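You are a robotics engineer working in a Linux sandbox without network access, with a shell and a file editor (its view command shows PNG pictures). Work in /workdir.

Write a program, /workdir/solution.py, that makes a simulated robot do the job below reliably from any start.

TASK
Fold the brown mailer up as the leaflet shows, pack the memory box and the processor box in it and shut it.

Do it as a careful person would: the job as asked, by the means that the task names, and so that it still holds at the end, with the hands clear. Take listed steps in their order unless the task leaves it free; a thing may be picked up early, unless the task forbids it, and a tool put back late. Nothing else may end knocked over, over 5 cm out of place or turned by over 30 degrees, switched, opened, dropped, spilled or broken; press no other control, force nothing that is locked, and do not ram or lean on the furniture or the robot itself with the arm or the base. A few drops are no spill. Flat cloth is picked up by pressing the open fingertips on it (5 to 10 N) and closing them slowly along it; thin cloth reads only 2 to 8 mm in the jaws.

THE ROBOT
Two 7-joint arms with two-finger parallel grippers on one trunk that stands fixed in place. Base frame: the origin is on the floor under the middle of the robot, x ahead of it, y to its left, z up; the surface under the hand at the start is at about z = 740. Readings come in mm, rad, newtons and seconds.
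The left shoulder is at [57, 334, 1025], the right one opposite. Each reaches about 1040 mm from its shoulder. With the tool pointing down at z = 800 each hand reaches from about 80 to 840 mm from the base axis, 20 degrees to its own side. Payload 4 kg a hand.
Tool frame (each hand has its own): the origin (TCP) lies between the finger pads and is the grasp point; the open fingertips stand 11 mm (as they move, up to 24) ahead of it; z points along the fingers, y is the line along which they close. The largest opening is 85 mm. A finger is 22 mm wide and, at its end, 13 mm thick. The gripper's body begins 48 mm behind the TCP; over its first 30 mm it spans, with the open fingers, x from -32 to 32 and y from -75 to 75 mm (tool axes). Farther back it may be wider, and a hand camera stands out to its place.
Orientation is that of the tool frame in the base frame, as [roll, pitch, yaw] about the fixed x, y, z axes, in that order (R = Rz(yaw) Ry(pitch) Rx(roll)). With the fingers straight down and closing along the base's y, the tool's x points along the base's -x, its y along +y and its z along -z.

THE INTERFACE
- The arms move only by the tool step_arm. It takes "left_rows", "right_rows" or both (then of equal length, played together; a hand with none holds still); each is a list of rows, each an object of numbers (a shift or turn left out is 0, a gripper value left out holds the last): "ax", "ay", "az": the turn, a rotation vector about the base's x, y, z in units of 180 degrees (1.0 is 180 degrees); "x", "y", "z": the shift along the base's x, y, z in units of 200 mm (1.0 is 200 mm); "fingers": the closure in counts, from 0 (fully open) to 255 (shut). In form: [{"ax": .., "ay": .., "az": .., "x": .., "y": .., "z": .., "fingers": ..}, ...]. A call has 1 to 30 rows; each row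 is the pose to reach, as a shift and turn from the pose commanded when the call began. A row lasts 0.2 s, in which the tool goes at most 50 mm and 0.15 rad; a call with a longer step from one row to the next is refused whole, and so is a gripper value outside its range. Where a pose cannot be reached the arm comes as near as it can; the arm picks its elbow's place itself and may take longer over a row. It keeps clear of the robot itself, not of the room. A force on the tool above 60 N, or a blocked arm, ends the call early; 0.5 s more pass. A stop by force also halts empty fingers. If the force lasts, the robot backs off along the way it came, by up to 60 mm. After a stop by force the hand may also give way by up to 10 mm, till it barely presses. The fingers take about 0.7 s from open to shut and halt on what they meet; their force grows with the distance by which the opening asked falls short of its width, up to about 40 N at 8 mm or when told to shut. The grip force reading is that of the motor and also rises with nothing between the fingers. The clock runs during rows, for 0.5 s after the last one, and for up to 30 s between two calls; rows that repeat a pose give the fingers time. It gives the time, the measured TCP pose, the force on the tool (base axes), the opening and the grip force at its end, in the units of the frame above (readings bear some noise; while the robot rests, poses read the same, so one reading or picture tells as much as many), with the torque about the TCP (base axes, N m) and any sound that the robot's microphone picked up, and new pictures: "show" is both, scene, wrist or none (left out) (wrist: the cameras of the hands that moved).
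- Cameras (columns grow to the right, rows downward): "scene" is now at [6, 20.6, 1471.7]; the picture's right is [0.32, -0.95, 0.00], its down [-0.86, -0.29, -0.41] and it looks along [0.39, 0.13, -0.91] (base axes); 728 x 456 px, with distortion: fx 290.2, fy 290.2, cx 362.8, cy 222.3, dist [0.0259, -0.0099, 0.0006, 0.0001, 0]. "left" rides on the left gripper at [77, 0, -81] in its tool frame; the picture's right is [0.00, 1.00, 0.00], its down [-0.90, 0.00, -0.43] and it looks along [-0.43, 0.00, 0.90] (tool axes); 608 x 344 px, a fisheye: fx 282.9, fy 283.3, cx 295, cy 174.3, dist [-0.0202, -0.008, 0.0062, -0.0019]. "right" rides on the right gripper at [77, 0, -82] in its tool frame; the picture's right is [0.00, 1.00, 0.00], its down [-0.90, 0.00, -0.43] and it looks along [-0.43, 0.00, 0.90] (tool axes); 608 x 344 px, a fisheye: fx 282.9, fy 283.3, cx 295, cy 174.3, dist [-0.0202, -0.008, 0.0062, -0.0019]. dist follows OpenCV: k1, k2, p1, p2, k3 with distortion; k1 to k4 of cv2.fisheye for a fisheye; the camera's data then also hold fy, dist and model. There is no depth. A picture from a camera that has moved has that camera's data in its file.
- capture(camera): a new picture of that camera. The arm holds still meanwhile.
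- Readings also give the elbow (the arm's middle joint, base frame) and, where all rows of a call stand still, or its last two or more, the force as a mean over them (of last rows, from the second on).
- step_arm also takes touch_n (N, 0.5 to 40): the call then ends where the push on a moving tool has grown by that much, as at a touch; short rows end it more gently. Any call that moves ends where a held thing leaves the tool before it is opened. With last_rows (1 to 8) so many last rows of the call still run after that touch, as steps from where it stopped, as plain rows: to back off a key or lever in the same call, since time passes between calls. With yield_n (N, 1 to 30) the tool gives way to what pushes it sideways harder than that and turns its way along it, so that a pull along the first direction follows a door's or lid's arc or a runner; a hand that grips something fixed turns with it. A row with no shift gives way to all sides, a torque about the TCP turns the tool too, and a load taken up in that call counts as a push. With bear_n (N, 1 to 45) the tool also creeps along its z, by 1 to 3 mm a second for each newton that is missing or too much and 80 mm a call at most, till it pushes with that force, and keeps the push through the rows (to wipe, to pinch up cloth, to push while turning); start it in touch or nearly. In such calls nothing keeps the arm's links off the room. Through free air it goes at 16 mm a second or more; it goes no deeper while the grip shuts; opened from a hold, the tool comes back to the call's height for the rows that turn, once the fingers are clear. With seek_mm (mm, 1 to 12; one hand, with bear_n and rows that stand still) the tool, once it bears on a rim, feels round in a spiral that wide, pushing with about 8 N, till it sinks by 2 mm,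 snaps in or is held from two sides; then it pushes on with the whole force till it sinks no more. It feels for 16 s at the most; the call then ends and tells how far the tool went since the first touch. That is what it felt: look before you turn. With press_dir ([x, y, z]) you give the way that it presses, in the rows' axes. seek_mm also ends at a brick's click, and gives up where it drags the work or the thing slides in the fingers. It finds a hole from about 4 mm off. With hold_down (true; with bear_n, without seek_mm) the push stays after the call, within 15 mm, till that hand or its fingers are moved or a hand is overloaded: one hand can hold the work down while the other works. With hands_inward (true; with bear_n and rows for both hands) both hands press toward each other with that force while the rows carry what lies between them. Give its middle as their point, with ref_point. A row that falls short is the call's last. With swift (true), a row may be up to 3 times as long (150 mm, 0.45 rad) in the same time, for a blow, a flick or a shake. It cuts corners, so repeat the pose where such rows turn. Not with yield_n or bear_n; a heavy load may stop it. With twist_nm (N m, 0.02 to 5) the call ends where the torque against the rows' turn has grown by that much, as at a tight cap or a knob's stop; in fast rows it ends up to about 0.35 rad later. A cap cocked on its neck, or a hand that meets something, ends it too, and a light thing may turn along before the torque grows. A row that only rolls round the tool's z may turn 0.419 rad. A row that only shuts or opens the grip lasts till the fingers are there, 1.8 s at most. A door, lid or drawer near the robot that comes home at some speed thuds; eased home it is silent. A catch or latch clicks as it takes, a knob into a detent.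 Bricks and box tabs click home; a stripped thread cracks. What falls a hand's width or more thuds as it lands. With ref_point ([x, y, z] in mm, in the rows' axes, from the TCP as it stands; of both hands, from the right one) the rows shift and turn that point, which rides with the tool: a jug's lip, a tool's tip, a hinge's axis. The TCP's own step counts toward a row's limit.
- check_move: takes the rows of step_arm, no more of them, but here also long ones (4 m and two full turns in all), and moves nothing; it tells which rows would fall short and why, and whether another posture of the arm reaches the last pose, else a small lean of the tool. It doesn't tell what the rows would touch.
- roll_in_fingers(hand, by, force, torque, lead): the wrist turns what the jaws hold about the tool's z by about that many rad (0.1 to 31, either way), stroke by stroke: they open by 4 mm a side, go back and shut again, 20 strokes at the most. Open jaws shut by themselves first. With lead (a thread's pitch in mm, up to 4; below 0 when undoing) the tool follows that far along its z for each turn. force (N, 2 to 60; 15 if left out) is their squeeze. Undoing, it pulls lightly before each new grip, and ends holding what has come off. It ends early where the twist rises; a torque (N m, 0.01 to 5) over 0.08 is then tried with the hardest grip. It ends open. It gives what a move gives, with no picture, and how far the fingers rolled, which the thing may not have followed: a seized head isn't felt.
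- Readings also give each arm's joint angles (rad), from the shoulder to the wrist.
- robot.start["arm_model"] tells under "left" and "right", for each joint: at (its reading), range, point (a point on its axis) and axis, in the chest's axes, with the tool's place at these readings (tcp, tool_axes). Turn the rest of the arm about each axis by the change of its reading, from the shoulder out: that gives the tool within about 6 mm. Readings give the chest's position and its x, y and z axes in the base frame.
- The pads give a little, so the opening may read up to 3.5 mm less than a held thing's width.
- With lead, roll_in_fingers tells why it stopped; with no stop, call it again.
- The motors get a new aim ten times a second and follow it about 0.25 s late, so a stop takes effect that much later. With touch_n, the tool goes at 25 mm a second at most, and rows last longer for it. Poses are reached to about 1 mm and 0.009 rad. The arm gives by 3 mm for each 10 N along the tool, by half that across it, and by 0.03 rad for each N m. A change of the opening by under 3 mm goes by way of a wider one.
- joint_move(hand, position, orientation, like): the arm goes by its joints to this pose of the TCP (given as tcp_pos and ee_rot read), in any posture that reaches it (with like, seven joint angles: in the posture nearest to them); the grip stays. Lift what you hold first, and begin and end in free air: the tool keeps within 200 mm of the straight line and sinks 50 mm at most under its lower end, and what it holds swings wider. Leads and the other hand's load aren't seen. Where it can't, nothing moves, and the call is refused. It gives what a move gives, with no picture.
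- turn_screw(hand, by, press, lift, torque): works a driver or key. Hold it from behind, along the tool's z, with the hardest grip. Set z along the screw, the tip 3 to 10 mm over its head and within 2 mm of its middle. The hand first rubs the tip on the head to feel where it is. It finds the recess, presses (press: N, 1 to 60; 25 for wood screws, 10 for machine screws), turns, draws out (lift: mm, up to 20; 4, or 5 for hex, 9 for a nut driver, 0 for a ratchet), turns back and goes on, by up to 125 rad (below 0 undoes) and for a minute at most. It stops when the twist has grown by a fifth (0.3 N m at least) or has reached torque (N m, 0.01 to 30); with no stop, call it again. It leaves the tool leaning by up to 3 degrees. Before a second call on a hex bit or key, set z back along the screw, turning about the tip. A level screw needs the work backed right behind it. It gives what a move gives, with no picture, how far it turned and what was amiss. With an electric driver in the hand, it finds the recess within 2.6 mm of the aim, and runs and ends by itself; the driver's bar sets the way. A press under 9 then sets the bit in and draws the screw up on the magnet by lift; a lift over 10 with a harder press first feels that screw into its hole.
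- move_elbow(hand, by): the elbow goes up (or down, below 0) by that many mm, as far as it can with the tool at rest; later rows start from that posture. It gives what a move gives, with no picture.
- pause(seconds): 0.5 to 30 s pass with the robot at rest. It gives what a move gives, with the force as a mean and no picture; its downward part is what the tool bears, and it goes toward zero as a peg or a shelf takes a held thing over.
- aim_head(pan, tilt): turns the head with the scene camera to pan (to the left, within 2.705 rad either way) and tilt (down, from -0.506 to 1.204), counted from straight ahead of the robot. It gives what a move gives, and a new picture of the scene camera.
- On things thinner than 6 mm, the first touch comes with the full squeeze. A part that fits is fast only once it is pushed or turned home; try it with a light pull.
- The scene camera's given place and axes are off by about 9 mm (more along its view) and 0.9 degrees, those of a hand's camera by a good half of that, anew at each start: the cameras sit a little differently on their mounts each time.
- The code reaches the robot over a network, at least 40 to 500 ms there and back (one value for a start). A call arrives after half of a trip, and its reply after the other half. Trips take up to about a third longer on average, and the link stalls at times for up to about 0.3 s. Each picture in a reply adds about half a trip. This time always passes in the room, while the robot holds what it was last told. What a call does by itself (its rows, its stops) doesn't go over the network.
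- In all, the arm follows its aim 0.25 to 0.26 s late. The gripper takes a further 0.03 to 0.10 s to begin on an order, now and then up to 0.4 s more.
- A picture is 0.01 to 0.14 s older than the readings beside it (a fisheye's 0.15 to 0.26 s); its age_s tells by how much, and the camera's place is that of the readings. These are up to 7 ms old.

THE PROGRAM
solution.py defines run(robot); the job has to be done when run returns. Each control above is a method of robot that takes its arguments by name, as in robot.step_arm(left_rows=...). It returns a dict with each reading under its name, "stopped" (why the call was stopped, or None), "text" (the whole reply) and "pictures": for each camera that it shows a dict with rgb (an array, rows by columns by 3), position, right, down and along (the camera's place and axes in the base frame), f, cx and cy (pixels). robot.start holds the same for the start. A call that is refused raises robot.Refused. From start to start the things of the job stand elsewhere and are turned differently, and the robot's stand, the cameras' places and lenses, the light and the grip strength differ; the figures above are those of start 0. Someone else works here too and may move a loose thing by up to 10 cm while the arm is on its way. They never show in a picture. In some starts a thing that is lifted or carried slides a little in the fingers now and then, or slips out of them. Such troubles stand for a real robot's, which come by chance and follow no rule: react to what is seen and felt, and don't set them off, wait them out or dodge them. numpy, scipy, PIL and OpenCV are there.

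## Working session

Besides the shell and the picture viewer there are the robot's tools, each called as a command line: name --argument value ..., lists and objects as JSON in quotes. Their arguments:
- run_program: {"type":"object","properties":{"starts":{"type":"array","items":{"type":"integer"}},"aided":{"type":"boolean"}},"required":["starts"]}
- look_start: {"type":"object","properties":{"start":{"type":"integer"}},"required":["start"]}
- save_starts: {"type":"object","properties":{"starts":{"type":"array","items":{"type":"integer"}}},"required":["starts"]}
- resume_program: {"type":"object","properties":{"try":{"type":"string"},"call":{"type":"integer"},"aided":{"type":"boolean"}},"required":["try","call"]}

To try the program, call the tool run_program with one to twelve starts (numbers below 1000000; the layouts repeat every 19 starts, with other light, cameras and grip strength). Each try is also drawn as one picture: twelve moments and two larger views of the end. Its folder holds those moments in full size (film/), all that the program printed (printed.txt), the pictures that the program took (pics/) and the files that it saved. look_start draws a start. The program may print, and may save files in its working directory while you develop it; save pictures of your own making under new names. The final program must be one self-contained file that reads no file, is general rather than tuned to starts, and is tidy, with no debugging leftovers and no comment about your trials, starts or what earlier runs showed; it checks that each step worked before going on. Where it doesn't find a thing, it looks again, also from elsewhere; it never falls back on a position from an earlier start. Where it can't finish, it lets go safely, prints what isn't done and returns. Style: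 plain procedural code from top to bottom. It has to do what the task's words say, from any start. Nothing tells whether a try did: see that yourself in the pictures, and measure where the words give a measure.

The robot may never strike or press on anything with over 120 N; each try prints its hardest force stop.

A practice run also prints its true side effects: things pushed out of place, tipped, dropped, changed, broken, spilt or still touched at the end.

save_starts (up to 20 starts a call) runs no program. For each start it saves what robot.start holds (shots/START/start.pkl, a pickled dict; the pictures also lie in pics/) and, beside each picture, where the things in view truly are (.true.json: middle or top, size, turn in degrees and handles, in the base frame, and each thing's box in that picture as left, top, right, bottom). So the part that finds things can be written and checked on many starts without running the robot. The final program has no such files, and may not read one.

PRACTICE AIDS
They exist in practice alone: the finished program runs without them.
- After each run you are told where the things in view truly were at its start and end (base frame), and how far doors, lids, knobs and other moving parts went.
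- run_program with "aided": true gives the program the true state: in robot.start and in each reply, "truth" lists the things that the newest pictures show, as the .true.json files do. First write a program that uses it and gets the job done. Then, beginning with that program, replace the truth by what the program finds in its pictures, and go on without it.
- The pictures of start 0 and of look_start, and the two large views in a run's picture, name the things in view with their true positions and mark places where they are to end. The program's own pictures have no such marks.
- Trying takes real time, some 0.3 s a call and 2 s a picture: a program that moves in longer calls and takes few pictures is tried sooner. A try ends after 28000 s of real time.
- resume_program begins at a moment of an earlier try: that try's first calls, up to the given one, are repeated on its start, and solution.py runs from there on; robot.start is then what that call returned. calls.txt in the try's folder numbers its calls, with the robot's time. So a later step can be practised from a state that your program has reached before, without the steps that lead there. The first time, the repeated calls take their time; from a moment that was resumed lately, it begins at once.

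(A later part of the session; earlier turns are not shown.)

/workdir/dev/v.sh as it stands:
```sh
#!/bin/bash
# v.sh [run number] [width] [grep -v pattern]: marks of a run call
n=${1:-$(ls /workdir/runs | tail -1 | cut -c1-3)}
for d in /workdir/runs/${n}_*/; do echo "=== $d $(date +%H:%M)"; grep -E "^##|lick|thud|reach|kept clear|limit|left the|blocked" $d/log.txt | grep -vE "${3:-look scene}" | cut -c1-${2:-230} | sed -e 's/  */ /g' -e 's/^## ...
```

```bash
cd /workdir && bash dev/v.sh 071 170 "spots|\] box|\] blank" | head -230
```

```text
=== /workdir/runs/071_start10/ 14:57
[7] table -0.2999218883646795 
[24] SEEN calibrated 0.99 (454,-89,176) err(-1,-0,0) {'scene': array([ 1.7, 6.7, -1.3, -0.8, 0.1, 0.2]), 'left': array([-0.2, 6.8, -1.4, 0.1, 0.3, -0.2]), 'right
STAGE begun call 24 time 51.5
[25] target 660.0 [ 354. -125. -90.] 
[28] spot [566. 188. 739.7] 75.93799591064453 
[33] gripped 53.6 
[42] spot [326. 172. 739.7] 73.51319122314453 
[47] gripped 44.1 
STAGE laid_out call 79 time 146.5
[87] arc L[ 1.3 -10.8 -0.7] R[ 2.3 1.3 38.5] (357,-123|-93,0) F=10
[91] arc L[ -2.5 -13.2 2.7] R[ 2.4 1.2 38.5] (357,-123|-93,0) F=24
[93] raised R[ 3.4 1.9 38.5] (359,-123|-94,0) F=6
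[97] SEEN left 0.94 (358,-124,-94) err(-1,-1,0) F=5/6
[102] arc L[-0.1 -7.7 0.8] R[ 2.3 2.6 38.2] (359,-123|-94,0) F=16
[106] arc L[ 0.8 -10.8 4.8] R[ 3.5 1.9 37.4] (359,-123|-94,0) F=36
[108] raised L[-0.7 -3.1 0.2] R[ 3.3 2.2 39. ] (359,-123|-94,0) F=98
[112] SEEN left 0.93 (359,-124,-94) err(-0,-1,0) F=46/49
[116] SEEN right 0.95 (359,-124,-94) err(-0,-1,0)
[123] arc L[-7.7 -6. 40.4] R[-0.3 7.1 0.6] (359,-124|-94,0) F=49 Lid=3
[127] arc L[-8.5 -5.3 38.8] R[-0.6 8.6 1.3] (359,-124|-94,0) F=49 Tk=31
[129] raised L[-8.2 -4.8 37.5] R[ 3.5 1.2 28.7] (359,-124|-94,0) F=48 Tk=94
[133] SEEN right 0.92 (360,-126,-94) err(1,-1,-0) Tk=49/94
[138] SEEN right 0.95 (360,-125,-94) err(1,-1,0) Tk=48/94
[143] back over L[-5.4 -5.9 40.2] R[-2. 6.7 0.6] (359,-125|-94,0) F=48 B=147 Lid=20 Tk=-76 Lbe=-11
[151] SEEN right 0.92 (359,-126,-94) err(0,-1,-0) B=82/83 Lid=9/20 Tk=-20/-76
[157] SEEN left 0.97 (359,-126,-94) err(-0,-1,-0) Lid=9/20 Tk=-20/-76
[160] front over L[-3.5 -2.8 9.7] R[ 2.8 1.9 40. ] (359,-125|-94,0) F=149 B=83 Lid=6 Lfe=-12 Lbe=-6 Rfe=-13 Rbe=-6
[165] SEEN left 0.92 (358,-126,-94) err(-1,-1,-0) F=90/90 Tk=-19/-76 Lfe=0/-11 Rfe=0/-11
STAGE ends call 165 time 313.6
[168] ear over R[ 3.9 2.1 41. ] (359,-125|-94,0) F=83 Lfe=149 Lbe=-6 Rfe=-11 Rbe=-6
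[173] ear over R[ 3.3 1.1 40.6] (359,-125|-94,0) B=83 Lfe=89 Lbe=145 Rfe=-11 Rbe=-6
[179] SEEN left 0.96 (358,-125,-95) err(-1,-0,-1) Tk=-18/-76 Lfe=85/89 Lbe=86/145 Rfe=0/-11
[185] SEEN right 0.83 (358,-126,-94) err(-1,-1,-0) Tk=-18/-76 Rfe=0/-11
[188] ear over L[-6.4 -7. 29.3] (359,-125|-94,0) F=82 B=80 Lid=6 Lfe=89 Lbe=86 Rfe=150 Rbe=-6
[193] ear over L[-5.8 -4.5 30.1] (360,-126|-95,0) F=80 B=82 Lid=6 Lfe=89 Lbe=86 Rfe=89 Rbe=143
[199] SEEN right 0.86 (360,-127,-95) err(-0,-1,0) Tk=-17/-76 Rfe=85/89 Rbe=85/85
STAGE ears call 199 time 399.6
[204] arc L[-5.2 -4.3 30.6] R[8.6 1.5 0.8] (360,-127|-95,0) F=80 B=81 Lid=6 Lfe=89 Lbe=86 Rfe=89 Rbe=85 Rwt=5 Riw=6
[208] arc L[-5.1 -3.6 30.6] R[ 2.3 -1.1 1.8] (361,-127|-95,0) F=80 B=81 Lid=6 Lfe=89 Lbe=86 Rfe=89 Rbe=85 Rwt=14 Riw=28
[210] raised L[-4.2 -4. 30.8] (361,-127|-95,0) F=80 B=81 Lid=6 Lfe=89 Lbe=86 Rfe=89 Rbe=85 Row=7 Rwt=13 Riw=54
[214] SEEN right 0.89 (360,-128,-95) err(-1,-1,0) Tk=-16/-76 Row=2/7 Rwt=0/13 Riw=36/24
[217] laid L[-4.2 -2.9 30.1] (361,-127|-95,0) F=80 B=81 Lid=6 Lfe=89 Lbe=86 Rfe=97 Rbe=98 Row=92 Rwt=18 Riw=78
[221] far held L[-4.9 -4.2 35.6] (361,-127|-95,0) Lid=6 Lfe=89 Lbe=86 Rfe=90 Rbe=90 Row=90 Rwt=16 Riw=82
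[223] rolled L[-4.7 -4.3 35.3] (361,-127|-95,0) F=80 B=81 Lfe=89 Lbe=86 Rfe=89 Rbe=89 Row=89 Rwt=14 Riw=123
[225] pushed L[-3.6 -4.7 34.1] R[-7.8 0.4 -0.8] (361,-127,742|-95,1) F=80 B=81 Lfe=89 Lbe=86 Rfe=90 Rbe=90 Row=90 Rwt=52 Riw=127
[230] pressed False L[-4.1 -4. 34.1] R[-3.9 -5.2 36.6] (361,-127|-95,0) F=82 B=82 Lfe=89 Lbe=86 Rfe=89 Rbe=89 Row=90 Rwt=76 Riw=104
[234] top held False L[-3.5 -3.7 34. ] R[-13.5 8.8 33.4] (361,-128|-95,0) F=84 Lfe=89 Lbe=86 Rfe=111 Rbe=111 Row=61 Rwt=21 Riw=95
STAGE right call 234 time 460.4
[238] SEEN left 0.92 (359,-130,-95) err(-1,-1,0) Tk=-18/-76 Rfe=85/114 Rbe=85/114 Row=73/62 Rwt=90/20 Riw=90/96
[243] arc L[-6.9 -0.4 1.1] R[-5.7 2.4 33.8] (359,-131|-94,0) F=87 B=87 Lid=6 Lwt=5 Liw=6 Rfe=126 Rbe=125 Row=64 Rwt=19 Riw=97
[249] arc L[-6. 0.7 3.5] R[-3.5 -0.1 32.8] (358,-134|-94,0) F=88 B=88 Lid=6 Lwt=13 Liw=24 Rfe=135 Rbe=134 Row=64 Rwt=20 Riw=96
[251] raised R[-5.3 0.9 32.5] (358,-134|-94,0) F=88 Lid=6 Lbe=86 Low=7 Lwt=14 Liw=48 Rfe=136 Rbe=135 Row=65 Rwt=20 Riw=96
[255] SEEN left 0.91 (358,-135,-94) err(-0,-1,-0) Low=1/7 Lwt=0/14 Liw=26/22 Rfe=85/136 Rbe=85/135 Rwt=90/21
[258] laid R[-1.6 -0.5 34.7] (358,-135|-94,0) Lfe=90 Lbe=90 Low=90 Lwt=19 Liw=76 Rfe=135 Rbe=135 Row=65 Rwt=22 Riw=94
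[260] rolled R[-1.9 -1.2 34.5] (358,-135|-94,0) F=90 Lfe=89 Lbe=89 Low=87 Lwt=14 Liw=122 Rfe=135 Rbe=135 Row=65 Rwt=22 Riw=94
[262] pushed L[ 5.9 -0.3 0.2] R[-3.1 -1.2 35. ] (358,-135|-94,0) Lfe=90 Lbe=90 Low=91 Lwt=48 Liw=130 Rfe=135 Rbe=135 Row=65 Rwt=23 Riw=93
[265] 510.8 step_arm L tip[-69.5 -4.4 19.3] F[ 3. -0.8 14.7] g0 heard: click
[266] pressed True L[ 3. -0.8 14.7] R[-3.5 -1.4 35. ] (358,-135|-94,0) F=90 Lfe=89 Lbe=89 Low=90 Lwt=88 Liw=92 Rfe=133 Rbe=133 Row=65 Rwt=23 Riw=93
[270] top held True L[-0.2 2.9 34.9] R[-1.9 -1.4 35.4] (358,-136|-94,0) Lfe=90 Lbe=90 Low=90 Lwt=98 Liw=83 Rfe=131 Rbe=130 Row=65 Rwt=22 Riw=94
[274] SEEN left 0.91 (357,-136,-94) err(-1,0,-0) Low=88/90 Lwt=92/96 Liw=93/83 Rfe=85/130 Rbe=85/129 Rwt=90/22
STAGE left call 274 time 524.5
[284] gripped 44.0 R[-3.4 0.9 33.9] 
[288] SEEN left 0.87 (357,-138,-95) err(-3,-0,-0) Liw=93/84 Rfe=85/126 Rbe=85/125 Rwt=89/24
[291] lowered [-9.7 -7.2 26.3] L[ 0.1 -2.6 -1.5] R[-2.6 -0.7 33.4] (360,-138|-95,0) F=90 B=90 Lfe=90 Low=90 Lwt=96 Liw=84 Rfe=124 Rbe=121 Row=66 Rwt=25 Riw=91
[295] inside memory box 2610.6328 R[-2.4 0.3 33.6] 
[304] gripped 54.4 R[-2.9 0.4 33.1] 
[308] SEEN left 0.89 (358,-139,-96) err(-2,0,0) Liw=93/84 Rfe=85/114 Rbe=85/111 Rwt=89/26
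[311] lowered [-10.5 -16.8 53. ] R[-3.4 -0.4 34.1] (360,-139|-95,0) F=91 B=90 Lfe=90 Lwt=95 Liw=84 Rfe=112 Rbe=109 Row=67 Rwt=26 Riw=90
[315] inside processor box 2134.8828 R[-2. -0.4 33. ] 
STAGE packed call 315 time 587.6
[318] lid pinched 2.0 L[ 0.6 -3.5 0.5] R[-0.7 -0.2 33.4] (361,-140|-96,0) Lid=-5 Lbe=89 Low=90 Lwt=95 Liw=84 Rfe=107 Rbe=105 Row=67 Rwt=26 Riw=89
[324] crimped L[0.5 1. 2.3] (361,-140|-95,0) B=86 Tk=-25 Lbe=89 Low=90 Lwt=95 Liw=84 Rbe=85 Rwt=39 Riw=72 Rwg=164
[329] flap over L[ -5.5 -16.4 0.4] R[ 5.6 18.2 8.7] (355,-133,742|-106,1) F=91 B=91 Lid=25 Tk=-97 Lfe=90 Lbe=90 Low=90 Lwt=95 Liw=84 Riw=78 Rwg=90
[333] flap pinched 0.2 (360,-139|-96,0) B=86 Tk=-16 Lfe=90 Lbe=89 Low=90 Lwt=95 Liw=84 Rbe=85 Riw=72 Rwg=89
[339] crimped (346,-185|-87,0) B=86 Tk=-18 Lfe=90 Lbe=89 Low=90 Lwt=95 Liw=84 Rbe=85 Riw=72 Rwg=89
STAGE wings call 343 time 641.2
[349] lid down L[-0.8 -0.6 2.4] R[ 1.7 2.1 23.5] (342,-185|-85,0) F=90 Lid=21 Tk=116 Lbe=89 Lwt=95 Rfe=90 Rbe=94 Row=35 Rwt=42 Riw=83 Rwg=74
[351] lid down L[-3.7 4.8 26.9] R[ 2.2 1.5 24.5] (339,-183|-83,0) F=90 Lid=27 Lfe=89 Lbe=89 Low=90 Lwt=95 Liw=84 Lwg=15 Rfe=89 Rbe=91 Riw=83 Rwg=71
[356] lid pressed L[-5.1 0.3 8.9] (330,-199|-82,0) Lid=43 Lfe=89 Lbe=90 Low=90 Lwt=95 Liw=84 Lwg=-33 Rfe=88 Row=32 Rwt=42 Riw=83 Rwg=21
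[358] 673.3 step_arm L tip[ 0.2 -29.5 98.1] F[-0.7 0.4 -0.5] g41 stopped in row 4 (left hand): the held thing left the tool; the commanded pose is now the measured one
<run_path>.Trouble: the left hand was stopped: stopped in row 4 (left hand): the held thing left the tool; the commanded pose is now the measured one
=== /workdir/runs/071_start12/ 14:57
[7] table -0.0997979599305836 
[24] SEEN calibrated 0.98 (556,43,146) err(0,1,0) {'scene': array([ 0.4, -6.6, 9.5, 0.6, 1. , -0.4]), 'left': array([ -2. , -2.1, -13.7, -0.5, 0.1, -0. ]), 'ri
STAGE begun call 24 time 65.8
[25] target 782.0 [ 470. -125. -90.] 
STAGE laid_out call 65 time 154.6
[72] arc L[ 0.7 -5.1 -0.4] R[ 4.3 -4.9 41.2] (471,-124|-92,0) F=9
[77] arc L[ -4.7 -15. 4.3] R[ 3.7 -3.5 40.3] (473,-123|-92,0) F=24
[78] 183.7 step_arm L tip[ -32.3 -106.4 23.4] F[-1.5 -0.1 0.7] g0 stopped in row 2 (right hand): the force on the tool passed its limit at 60 N (the readings are from 
<run_path>.Trouble: the left hand was stopped: stopped in row 2 (right hand): the force on the tool passed its limit at 60 N (the readings are from after the stop); the commanded pose is now the measu
=== /workdir/runs/071_start5/ 14:57
[8] table 5.199727297622303e-05 
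[25] SEEN calibrated 0.97 (529,-92,82) err(0,-1,-1) {'scene': array([ -1.1, -4.4, -16.5, -0.1, -0.5, 0.1]), 'left': array([-0.2, 5.4, 5.9, -0.1, -0.4, 0.3]), '
STAGE begun call 25 time 59.4
[26] target 712.0 [ 406. -125. -90.] 
[29] spot [382. 176. 740.] 79.93830550939907 
[34] gripped 44.6 
STAGE laid_out call 74 time 150.2
[82] arc L[-1.6 -8.2 -0.2] R[ 3.7 -3.4 42.5] (408,-128|-88,0) F=11
[86] arc L[ -3.2 -12.5 3.6] R[ 2.3 -2.7 40.6] (408,-127|-89,0) F=26
[88] raised R[ 2.5 -2.1 40.7] (410,-127|-89,0) F=7
[92] SEEN left 0.92 (410,-128,-89) err(-0,-1,-0) F=5/7
[97] arc L[ 0.4 -9. 1.1] R[ 2.8 -1. 41.2] (410,-127|-89,0) F=17
[101] arc L[ -2.9 -10.7 5.2] R[ 3. -1.4 40.8] (410,-127|-89,0) F=37
[103] raised L[-0.6 -2.5 0. ] R[ 2.7 -1.6 40.6] (410,-127|-89,0) F=97
[107] SEEN left 0.92 (411,-128,-89) err(1,-1,-0) F=45/48
[111] SEEN right 0.94 (411,-128,-89) err(1,-1,-0)
[118] arc L[-8.8 -6.4 39.5] R[-0.3 7.6 0.9] (410,-128|-89,0) F=48 Lid=3
[122] arc L[-7.7 -5.5 38.8] R[-0.1 9.3 4.2] (410,-129|-89,0) F=48 Tk=34
[124] raised L[-6.6 -6.4 40.2] R[-1.1 2.9 0.1] (410,-129|-89,0) F=48 Lid=4 Tk=102
[128] SEEN right 0.89 (412,-130,-89) err(1,-1,-0) Tk=48/102
[133] SEEN right 0.92 (412,-129,-90) err(2,-1,-1) Tk=50/102
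[138] back over L[-6.6 -4.4 41.1] R[ 3.3 4. -0.1] (410,-129|-90,0) F=48 B=146 Lid=22 Tk=-77 Lbe=-10
[146] SEEN right 0.91 (411,-130,-90) err(1,-1,-0) B=82/81 Lid=7/22 Tk=-16/-77
[152] SEEN left 0.96 (411,-130,-90) err(1,-1,0) Lid=8/22 Tk=-17/-77
[155] front over L[-0.7 -3.9 6.4] R[ 2.2 -3.4 40.1] (410,-129|-90,0) F=148 B=81 Lid=8 Lfe=-12 Rfe=-13
[160] SEEN left 0.92 (411,-130,-90) err(-0,-1,-0) F=90/90 Tk=-18/-77 Lfe=0/-10 Rfe=0/-10
STAGE ends call 160 time 319.6
[163] ear over R[ 2.8 -3.4 41. ] (411,-129|-90,0) F=82 Lfe=147 Rfe=-10 Rwt=3
[168] ear over R[ 2.2 -1.7 40.5] (411,-129|-90,0) B=82 Lfe=89 Lbe=145 Rfe=-9 Rwt=3
[174] SEEN left 0.96 (411,-129,-90) err(0,-0,-0) Tk=-19/-77 Lfe=85/87 Lbe=86/86 Rfe=0/-9
[180] SEEN right 0.79 (411,-130,-90) err(-1,-1,-0) Tk=-18/-77 Rfe=0/-9
[183] ear over L[-7.3 -5.5 30.4] (412,-130|-90,0) F=81 B=79 Lid=8 Lfe=87 Lbe=86 Rfe=147
[188] ear over L[-6.3 -4.5 29.2] (412,-130|-90,0) F=80 B=80 Lid=7 Lfe=87 Lbe=86 Rfe=87 Rbe=145
[194] SEEN right 0.84 (413,-132,-90) err(0,-1,-0) Tk=-18/-77 Rfe=85/87 Rbe=85/86
STAGE ears call 194 time 408.4
[199] arc L[-5.6 -4. 30.9] R[9.9 0.3 0.6] (413,-131|-90,0) F=80 B=78 Lid=7 Lfe=87 Lbe=86 Rfe=87 Rbe=86 Rwt=6 Riw=6
[203] arc L[-6.1 -3. 30.1] (413,-131|-90,0) F=80 B=78 Lid=7 Lfe=87 Lbe=86 Rfe=87 Rbe=86 Rwt=14 Riw=28
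[205] raised L[-5.5 -3. 29.6] (413,-131|-90,0) F=80 B=78 Lid=7 Lfe=87 Lbe=86 Rfe=87 Rbe=86 Row=6 Rwt=13 Riw=57
[209] SEEN right 0.75 (414,-132,-90) err(1,-1,-0) Tk=-18/-77 Row=8/6 Rwt=0/13 Riw=86/26
[212] laid L[-5.8 -2.8 29.8] (414,-132|-90,0) F=80 B=78 Lid=7 Lfe=86 Lbe=86 Rfe=102 Rbe=100 Row=92 Rwt=18 Riw=80
[216] far held L[-5.8 -6.3 36. ] (414,-132|-90,0) F=80 Lfe=86 Lbe=86 Rfe=93 Rbe=93 Row=91 Rwt=15 Riw=83
[218] rolled L[-5.7 -5.6 34.9] (414,-132|-90,0) F=80 B=78 Lfe=86 Lbe=86 Rfe=89 Rbe=89 Row=89 Rwt=13 Riw=122
[220] pushed L[-0.3 -3.1 33.9] R[-10.8 -0.2 0. ] (414,-135,742|-91,1) F=80 B=79 Lfe=86 Lbe=86 Rfe=90 Rbe=90 Row=90 Rwt=44 Riw=128
[225] pressed False L[ 0.3 -3.6 35. ] R[-1.7 -6.2 36.2] (414,-135|-91,0) F=81 B=81 Lfe=86 Lbe=86 Rfe=90 Rbe=90 Row=90 Rwt=69 Riw=108
[229] top held False L[ 0.4 -3.7 33.6] R[-11.3 7.7 32.4] (414,-135|-91,0) F=83 Lfe=86 Lbe=86 Rfe=108 Rbe=109 Row=59 Rwt=21 Riw=95
STAGE right call 229 time 468.7
[233] SEEN left 0.91 (414,-137,-91) err(0,-1,-1) Tk=-18/-77 Rfe=85/114 Rbe=85/114 Row=61/61 Rwt=90/20 Riw=90/96
[238] arc L[-5.9 -0.3 0.5] R[-6.5 1.5 33.3] (413,-139|-90,0) F=86 B=86 Lid=7 Lwt=6 Liw=6 Rfe=125 Rbe=125 Row=62 Rwt=19 Riw=98
[243] arc L[-13.4 -1.2 5.6] R[-3. -0.1 33.4] (412,-142|-90,0) F=88 B=88 Lid=7 Lwt=11 Liw=16 Rfe=135 Rbe=135 Row=63 Rwt=19 Riw=97
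[245] raised R[ 6.4 -1.5 34.8] (413,-149|-91,0) F=90 B=90 Lid=7 Low=6 Lwt=13 Liw=41 Rfe=154 Rbe=154 Row=65 Rwt=22 Riw=94
[249] SEEN left 0.92 (413,-150,-91) err(0,-1,-1) Low=0/6 Lwt=0/13 Liw=24/18 Rfe=85/159 Rbe=85/159 Rwt=90/26
[252] laid R[ 5.8 -0. 32.6] (414,-155|-90,0) F=91 Lfe=89 Lbe=89 Low=90 Lwt=64 Liw=27 Lwg=115 Rfe=155 Rbe=153 Row=67 Rwt=28 Riw=88
[254] rolled R[ 3.7 1.2 33. ] (414,-155|-90,0) F=91 Lfe=89 Lbe=89 Low=89 Lwt=100 Liw=39 Lwg=135 Rfe=155 Rbe=153 Row=68 Rwt=29 Riw=87
[256] pushed L[12.7 -0.4 0.3] R[-6.1 0.5 35.7] (413,-149|-91,0) F=91 Lfe=89 Lbe=89 Low=89 Lwt=98 Liw=67 Lwg=122 Rfe=153 Rbe=152 Row=67 Rwt=32 Riw=83
[261] pressed False L[12.8 -1.4 11.6] R[-4.1 -0.6 35.5] (413,-149|-91,0) F=91 B=90 Lfe=89 Lbe=89 Low=89 Lwt=96 Liw=69 Rfe=146 Rbe=146 Row=67 Rwt=31 Riw=85
[265] top held False L[-0.2 2.1 35.3] R[-4.2 1.4 35.2] (412,-149|-90,0) F=91 Lfe=96 Lbe=95 Low=56 Lwt=25 Liw=92 Lwg=84 Rfe=137 Rbe=138 Row=67 Rwt=27 Riw=89
[269] SEEN left 0.77 (412,-151,-90) err(0,-1,-0) Lid=-2/-10 Lfe=84/96 Lbe=87/95 Low=51/56 Lwt=26/54 Liw=88/59 Lwg=0/84 Rfe=85/134 Rbe=85/136 Rwt=90/26
STAGE left call 269 time 533.2
[276] gripped 44.5 L[-0.2 1.1 3.1] R[-1.8 0.7 35.1] 
[280] SEEN left 0.79 (412,-151,-91) err(-0,-1,-1) Lid=-2/-10 Lbe=87/95 Lwt=27/54 Liw=88/59 Lwg=0/84 Rfe=85/125 Rbe=85/129 Rwt=89/26
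[283] lowered [ -9.7 -18.9 69.7] R[-2.6 -0.8 35.1] (412,-150|-90,0) F=91 B=90 Lid=-10 Lfe=88 Liw=59 Lwg=84 Rfe=123 Rbe=127 Row=67 Rwt=26 Riw=90
[287] inside memory box 1773.0898 R[-1. -0.8 35.5] 
[294] gripped 54.8 R[-1.2 0.3 36.7] 
[298] SEEN left 0.79 (412,-151,-91) err(-0,-0,-1) Lid=-2/-10 Lbe=87/95 Lwt=28/61 Liw=89/56 Lwg=0/59 Rfe=85/114 Rbe=85/119 Rwt=89/26
[301] lowered [-11.4 -15.1 52.9] R[-1.6 0.2 34.7] (412,-151|-90,0) F=92 B=91 Lid=-10 Lfe=88 Liw=48 Lwg=87 Rfe=112 Rbe=117 Row=68 Rwt=26 Riw=89
[305] inside processor box 2135.8125 R[-0.6 -0.5 36. ] 
STAGE packed call 305 time 586.2
[308] lid pinched 2.2 L[ 0.1 -4.7 2. ] R[-1.6 0.7 34.7] (414,-152|-91,0) F=92 B=90 Lid=-6 Lbe=87 Liw=47 Rfe=106 Rbe=112 Row=68 Rwt=27 Riw=89
[314] crimped L[0.1 0.6 3.3] (415,-151|-91,0) B=86 Tk=-20 Lfe=87 Lbe=86 Low=40 Liw=47 Rbe=92 Rwt=36 Riw=73 Rwg=162
[319] flap over L[-0.2 -2. 2.5] R[0.7 0.9 4.3] (415,-150|-92,0) F=90 B=88 Lid=-3 Tk=100 Lfe=87 Lbe=86 Low=40 Liw=47 Rbe=92 Riw=71 Rwg=89
[323] flap pinched 2.0 L[ 0.4 -1.2 3.8] (416,-151|-91,0) B=88 Lid=-3 Tk=56 Lfe=87 Lbe=86 Low=40 Liw=47 Rbe=92 Rwt=35 Riw=71 Rwg=89
[329] crimped (408,-151|-91,0) B=85 Lid=-4 Tk=59 Lfe=87 Lbe=86 Low=50 Lwt=55 Liw=49 Lwg=166 Rbe=92 Riw=71 Rwg=89
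STAGE wings call 333 time 642.4
[339] lid down L[-1. 4.8 7. ] R[ 0.2 0.6 24.1] (400,-147|-86,0) F=90 B=86 Lid=23 Tk=107 Liw=51 Lwg=89 Rfe=126 Rbe=119 Row=46 Rwt=30 Riw=92 Rwg=94
[340] 658.8 step_arm L tip[-13.8 -9.5 115.5] F[-1.4 -2.1 5. ] g43 stopped in row 7 (left hand): the held thing left the tool; the commanded pose is now the measured one
<run_path>.Trouble: the left hand was stopped: stopped in row 7 (left hand): the held thing left the tool; the commanded pose is now the measured one
=== /workdir/runs/071_start6/ 14:57
[7] table -0.09965456109500792 
[24] SEEN calibrated 0.95 (383,-250,-125) err(-1,-1,0) {'scene': array([-3.7, 2.7, -2.1, 0.2, -0.3, -0.3]), 'left': array([-4. , -3.6, 3.8, -0.1, 0.3, 0.5]), 'rig
STAGE begun call 24 time 66.5
[25] target 624.0 [ 324. -125. -90.] 
[28] spot [542. 128. 739.9] 80.76852171165376 
[33] gripped 54.5 
[42] spot [294. 172. 739.9] 77.36862969204941 
[47] gripped 44.0 
STAGE laid_out call 73 time 165.6
[80] arc L[-0.6 -7.3 -0.1] R[ 2.6 1.6 41.1] (327,-124|-92,0) F=10
[84] arc L[ -2. -15. 4.8] R[ 1.3 1.9 40.7] (327,-124|-92,0) F=26
[86] raised R[ 3.4 3. 41. ] (330,-124|-93,0) F=8
[90] SEEN left 0.91 (329,-125,-93) err(-1,-1,-0) F=6/8
[95] arc L[-0.6 -6. -0.3] R[ 2.1 4. 41.1] (330,-124|-93,0) F=19
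[99] arc L[-1.3 -8.9 4.2] R[ 0.9 3.2 41.4] (330,-124|-93,0) F=36
[101] raised L[-2.2 -3. -0.5] R[ 2.3 3.5 40.8] (330,-124|-93,0) F=100
[105] SEEN left 0.91 (330,-125,-93) err(-0,-1,-0) F=49/51
[109] SEEN right 0.95 (330,-124,-93) err(1,-0,-0)
[116] arc L[-8.1 -5.2 38.4] R[-0.2 8.4 0.7] (329,-125|-93,0) F=51 Lid=3 Tk=3
[120] arc L[-5.3 -4.7 37.2] R[-1. 8.9 3.5] (329,-125|-93,0) F=51 Tk=33
[122] raised L[-6.5 -4.2 38.9] R[1.4 2.4 0.6] (329,-125|-93,0) F=51 Lid=4 Tk=98
[126] SEEN right 0.91 (330,-126,-94) err(1,-1,-1) Tk=50/98
[131] SEEN right 0.94 (330,-125,-94) err(1,-0,-1) Tk=50/98
[136] back over L[-3.5 -2.3 41.3] R[-0.8 6.1 -0.5] (328,-125|-94,0) F=51 B=147 Lid=18 Tk=-75 Lbe=-12
[144] SEEN right 0.89 (329,-126,-95) err(1,-0,-1) B=83/83 Lid=4/18 Tk=-12/-75
[150] SEEN left 0.95 (328,-127,-94) err(0,-1,-0) Lid=6/18 Tk=-17/-75
[153] front over L[-0.2 -4.6 9.3] R[ 2.8 1.5 38.9] (328,-126|-94,0) F=150 B=83 Lid=5 Lfe=-16 Lbe=-7 Rfe=-17 Rbe=-7
[158] SEEN left 0.89 (328,-126,-95) err(0,-0,-1) F=91/91 Tk=-18/-75 Lfe=0/-13 Rfe=0/-13
STAGE ends call 158 time 356.4
[161] ear over R[ 2.8 1.3 37.8] (328,-126|-95,0) F=84 Lfe=146 Lbe=-7 Rfe=-13 Rbe=-7
[166] ear over R[ 2.6 0.8 39.3] (328,-125|-95,0) B=81 Lfe=89 Lbe=146 Rfe=-13 Rbe=-7
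[172] SEEN left 0.92 (328,-126,-95) err(0,-1,0) Tk=-18/-75 Lfe=85/87 Lbe=86/87 Rfe=0/-13
[178] SEEN right 0.80 (329,-126,-95) err(1,-0,0) Tk=-16/-75 Rfe=0/-13
[181] ear over L[-6.3 -4.7 29.7] (329,-126|-95,0) F=83 B=79 Lid=5 Lfe=87 Lbe=87 Rfe=148 Rbe=-7
[186] ear over L[-5.1 -3.3 28.7] (329,-127|-95,0) F=82 B=81 Lid=5 Lfe=87 Lbe=87 Rfe=88 Rbe=145
[192] SEEN right 0.86 (330,-128,-95) err(1,-1,0) Tk=-14/-75 Rfe=85/88 Rbe=85/86
STAGE ears call 192 time 452.4
[199] arc L[-4.5 -2.9 29.3] R[ 4. -1.5 0.9] (330,-127|-95,0) F=82 B=79 Lid=5 Lfe=87 Lbe=87 Rfe=88 Rbe=86 Rwt=6 Riw=6
[203] arc L[-5.1 -3.2 29.8] R[14.7 0.8 7. ] (330,-127|-95,0) F=82 B=79 Lid=5 Lfe=87 Lbe=87 Rfe=88 Rbe=86 Rwt=10 Riw=22
[205] raised L[-9.3 -3.1 31.3] (331,-122|-95,0) F=82 B=79 Lid=5 Lfe=86 Lbe=87 Rfe=88 Rbe=86 Row=4 Rwt=12 Riw=54
[209] SEEN right 0.82 (332,-123,-95) err(1,-1,0) Tk=-14/-75 Row=-2/4 Rwt=0/12 Riw=74/26
[211] 493.6 step_arm R tip[50.1 -6. 69.8] F[ 0.5 -0.6 0.8] g0 right hand out of reach, approached as far as the arm can: row 26 (row 26: joint 4 at its end (1 is at the
<run_path>.Trouble: an arm could not reach its place
=== /workdir/runs/071_start8/ 14:57
[7] table -0.2996709392895127 
[24] SEEN calibrated 0.97 (447,-121,-99) err(1,-1,-0) {'scene': array([-3.3, 4.9, -9.5, -0.1, -0.9, 0.6]), 'left': array([ 2.5, 3.8, 4.8, 0. , -0. , 0.1]), 'righ
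STAGE begun call 24 time 47.6
[25] target 710.0 [ 404. -125. -90.] 
[34] spot [548. 232. 739.7] 80.7255859375 
[39] gripped 54.1 
[54] spot [400. 180. 739.7] 80.30180018935988 
[59] gripped 44.0 L[ 0.1 -1. 2.6] 
STAGE laid_out call 92 time 157.9
[99] arc L[ 0.8 -6. 0.1] R[ 2.8 -2.1 39.5] (405,-123|-92,0) F=10
[103] arc L[ -2.2 -15.5 4.3] R[ 1.3 -1.2 37.9] (405,-123|-93,0) F=25
[104] 179.5 step_arm L tip[ -31.3 -108.8 24.4] F[-0.3 0.2 -0.8] g0 stopped in row 2 (right hand): the force on the tool passed its limit at 60 N (the readings are from
<run_path>.Trouble: the left hand was stopped: stopped in row 2 (right hand): the force on the tool passed its limit at 60 N (the readings are from after the stop); the commanded pose is now the measu
```

```bash
cd /workdir; wc -l src/*; cat dev/b.sh; cat src/1_motion.py
```

```text
  278 src/1_motion.py
  267 src/2_see.py
  175 src/3_boxes.py
  294 src/4_fold.py
  100 src/5_close.py
   13 src/exp.py
  115 src/shim.py
 1242 total
#!/bin/bash
# b.sh [experiment file]: builds the dev solution
cd /workdir/src && cat [0-9]_*.py shim.py ${1:-exp.py} > ../solution.py && python3 -m py_compile ../solution.py
"""Folds the brown mailer, packs the memory box and the processor box into it and shuts it.

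Places on the mailer are given as (u, v, w) in mm: u along its length, v from the middle of the
floor toward the lid, w up from the table. The blank is first turned so that u points to the
robot's right and v away from the robot. Angles are in degrees.
"""
from types import SimpleNamespace

import cv2
import numpy as np
from scipy.spatial import KDTree
from scipy.spatial.transform import Rotation

HANDS = ('left', 'right')
SIDE = {'left': -1, 'right': 1}
U, V, UP = np.eye(3)

# Points of the shut fingertip in the tool frame: its middle, its edge on the camera's side, its other edge.
TIP = np.array([0, 0, 23.9])
NOSE = np.array([11, 0, 23.9])
HEEL = np.array([-11, 0, 23.9])
SHUT = 255

HEAD = -0.1, 1.08      # pan and tilt for a view of the whole table
PIVOT = 41 * V         # the middle of the flat blank
SWEEP = 228            # how far the blank reaches from there

now = SimpleNamespace()


class Trouble(Exception):
    """A step did not work and cannot be made good."""


# ---------------------------------------------------------------- geometry

def vec(*values):
    return np.array(values, float)


def sin(angle):
    return np.sin(np.radians(angle))


def cos(angle):
    return np.cos(np.radians(angle))


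def length(v):
    return float(np.linalg.norm(v))


def wrap(angle, period=360):
    return (angle + period / 2) % period - period / 2


def turn(rotvec):
    return Rotation.from_rotvec(rotvec).as_matrix()


def turn_between(a, b):
    return Rotation.from_matrix(b @ a.T).as_rotvec()


def yawed(angle):
    return turn(UP * np.radians(angle))


def axes(along, camera):
    """Tool axes with the fingers along one direction and the camera toward another."""
    z = along / length(along)
    x = camera - z * (camera @ z)
    x = x / length(x)
    return np.c_[x, np.cross(z, x), z]


def leaning(lean_u, lean_v, camera):
    """Tool axes with the wrist leaning over from the upright toward u and v."""
    lean = np.hypot(lean_u, lean_v)
    return axes(-vec(lean_u, lean_v, 0) * sin(lean) / max(lean, 1e-9) - UP * cos(lean), camera)


def outward(hand, lean, lean_v=0):
    """Tool axes leaning to the hand's own side, with the camera toward the other side."""
    return leaning(SIDE[hand] * lean, lean_v, -SIDE[hand] * U)


def closure(gap):
    return float(np.interp(gap, [0, 20, 46.7, 55.2, 65.1, 75.1, 85.3], [245, 195, 111, 90, 60, 30, 0]))


def tip_reach(gap):
    return float(np.interp(gap, [0, 20, 36, 57, 70, 85], [23.9, 23.2, 21.5, 18.2, 15.3, 10.8]))


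def to_base(points, place=None):
    x, y, yaw = now.place if place is None else place
    return np.asarray(points, float) @ yawed(yaw).T + vec(x, y, now.table)


def to_mailer(points, place=None):
    x, y, yaw = now.place if place is None else place
    return (np.asarray(points, float) - vec(x, y, now.table)) @ yawed(yaw)


def at(point, tool, corner=TIP, fingers=None, place=None):
    """The waypoint that puts a point of the tool on a place, with both place and axes in the mailer's frame."""
    tool = yawed((now.place if place is None else place)[2]) @ tool
    return to_base(point, place) - tool @ corner, tool, fingers


def wrist(hand, waypoint):
    """From the shoulder to the wrist."""
    return waypoint[0] - 310 * waypoint[1][:, 2] - vec(57, -334 * SIDE[hand], 1025)


# ---------------------------------------------------------------- moving

def pose(hand):
    return vec(*now.reply[hand + '_tcp_pos']), Rotation.from_euler('xyz', now.reply[hand + '_ee_rot']).as_matrix()


def force(hand):
    """The force on the tool in the mailer's axes."""
    return vec(*now.reply[hand + '_contact_force']) @ yawed(now.place[2])


def gap(hand):
    return now.reply[hand + '_finger_gap']


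def fingertip(hand, corner=TIP):
    position, tool = pose(hand)
    return to_mailer(position + tool @ corner)


def tilt_and_heading(hand, tool):
    """Splits tool axes into a tilt and a heading that keeps the wrist away from its stop."""
    axis = np.cross(-UP, tool[:, 2])
    tilt = axis / max(length(axis), 1e-9) * np.arctan2(length(axis), -tool[2, 2])
    x = turn(tilt).T @ tool[:, 0]
    middle = 55 * SIDE[hand]
    return tilt, wrap(np.degrees(np.arctan2(x[1], x[0])) - middle) + middle


def between(hand, start, end, step):
    """Poses from one waypoint to the next, at most step mm and one row's turn apart."""
    shift, whole = end[0] - start[0], turn_between(start[1], end[1])
    (tilt0, heading0), (tilt1, heading1) = tilt_and_heading(hand, start[1]), tilt_and_heading(hand, end[1])
    count = int(max(length(shift) / step, length(whole) / 0.14)) + 1
    while True:
        parts = np.linspace(0, 1, count + 1)
        if length(whole) > 0.3:
            tools = [turn(tilt0 + (tilt1 - tilt0) * t) @ yawed(heading0 + (heading1 - heading0) * t) @ axes(-UP, U)
                     for t in parts]
        else:
            tools = [turn(whole * t) @ start[1] for t in parts]
        if max(length(turn_between(a, b)) for a, b in zip(tools, tools[1:])) < 0.145:
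            return [(start[0] + shift * t, tool, end[2]) for t, tool in zip(parts[1:], tools[1:])]
        count += 1


def route(hand, waypoints, step=45):
    path = [now.aim[hand]]
    for waypoint in waypoints:
        path += between(hand, path[-1], waypoint, step)
    return path[1:]


def as_row(start, waypoint):
    values = np.r_[(waypoint[0] - start[0]) / 200, turn_between(start[1], waypoint[1]) / np.pi]
    row = dict(zip(('x', 'y', 'z', 'ax', 'ay', 'az'), map(float, values)))
    if waypoint[2] is not None:
        row['fingers'] = float(waypoint[2])
    return row


def trust_readings(hand):
    now.aim[hand] = pose(hand) + (None,)


def play(paths, **options):
    """Runs one list of poses per hand, a pose to a row. Returns why it was stopped, or None."""
    total = max(len(path) for path in paths.values())
    paths = {hand: path + path[-1:] * (total - len(path)) for hand, path in paths.items()}
    done = 0
    while done < total:
        count = min(30, total - done)
        for hand, path in paths.items():
            count = next((k for k in range(count) if length(turn_between(now.aim[hand][1], path[done + k][1])) > 2.8), count)
        rows = {hand + '_rows': [as_row(now.aim[hand], waypoint) for waypoint in path[done:done + count]]
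                for hand, path in paths.items()}
        now.reply = now.robot.step_arm(**rows, **options)
        done += count
        now.clicked = now.clicked or 'click' in now.reply['text']
        fell_short = 'out of reach' in now.reply['text'] or 'kept clear' in now.reply['text']
        for hand in HANDS:
            if now.reply['stopped'] or (hand in paths and (fell_short or 'bear_n' in options)):
                trust_readings(hand)
            elif hand in paths:
                now.aim[hand] = paths[hand][done - 1][:2] + (None,)
        if fell_short:
            raise Trouble('an arm could not reach its place')
        if now.reply['stopped']:
            return now.reply['stopped']
    for hand, path in paths.items():
        if total > 1 and length(path[-1][0] - path[-2][0]) < 2 and length(force(hand)) < 1.8 and not options:
            (aim, aim_tool, _), (position, tool) = now.aim[hand], pose(hand)
            now.aim[hand] = aim + 0.7 * (position - aim), turn(0.5 * turn_between(aim_tool, tool)) @ aim_tool, None
    return None


def move(hand, waypoints, step=10, rest=2, **options):
    path = route(hand, waypoints, step)
    stopped = play({hand: path + path[-1:] * rest}, **options)
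    if stopped and 'touch_n' not in options:
        raise Trouble('the %s hand was stopped: %s' % (hand, stopped))
    return stopped


def shifted(hand, shift, fingers=None):
    """The present aim, shifted along the mailer's axes."""
    position, tool, _ = now.aim[hand]
    return position + yawed(now.place[2]) @ shift, tool, fingers


def raised(waypoint, by):
    return waypoint[0] + UP * by, waypoint[1], waypoint[2]


def grip(hand, fingers, rows=1):
    return play({hand: [shifted(hand, vec(0, 0, 0), fingers)] * rows})


def wait(seconds):
    now.reply = now.robot.pause(seconds=seconds)


def over(hand, waypoint, height):
    """The way up to a height, across, and gently down to a waypoint."""
    level = max(now.table + height + TIP[2], waypoint[0][2] + 12)
    start = now.aim[hand]
    for passed in between(hand, start, waypoint, 20):
        arm = wrist(hand, passed)
        if length(arm[:2]) < 275:
            level = max(level, passed[0][2] - arm[2] + np.sqrt(275 ** 2 - length(arm[:2]) ** 2))
    stops = [raised(start, level - start[0][2])] if start[0][2] < level - 5 else []
    stops += [raised(waypoint, level - waypoint[0][2]), raised(waypoint, 12)]
    return route(hand, stops) + [raised(waypoint, by) for by in (5, 1.5, 0)]


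def come_down(hand, waypoint, height=90):
    if play({hand: over(hand, waypoint, height)}):
        raise Trouble('the %s hand met something on its way' % hand)


def hold(hand, point, tool, newtons, height=90):
    """Presses the fingertip's lower edge on a place and leaves it pressing."""
    come_down(hand, at(vec(*point) + 4 * UP, tool, HEEL, SHUT), height)
    play({hand: [now.aim[hand]] * 7}, bear_n=newtons, hold_down=True, press_dir=[0, 0, -1])
    if force(hand)[2] < 0.6 * newtons:
        raise Trouble('the %s hand could not hold the mailer down' % hand)


def let_up(hand, by=50):
    """Ends a hold."""
    play({hand: [raised(now.aim[hand], by * part) for part in (0.3, 0.6, 0.85, 0.96, 1, 1)]})
    trust_readings(hand)


def stand_by(hand):
    """Takes a hand that is in free air out to its side, into a posture that is good for the work."""
    position, tool = vec(340, -430 * SIDE[hand], 1000), axes(-UP, V * SIDE[hand])
    now.reply = now.robot.joint_move(hand=hand, position=position.tolist(),
                                     orientation=Rotation.from_matrix(tool).as_euler('xyz').tolist(),
                                     like=[-1.0, 0.06, -0.7, 1.97, 0.05, 1.12, 1.85])
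    now.aim[hand] = position, tool, None
    trust_readings(hand)
```

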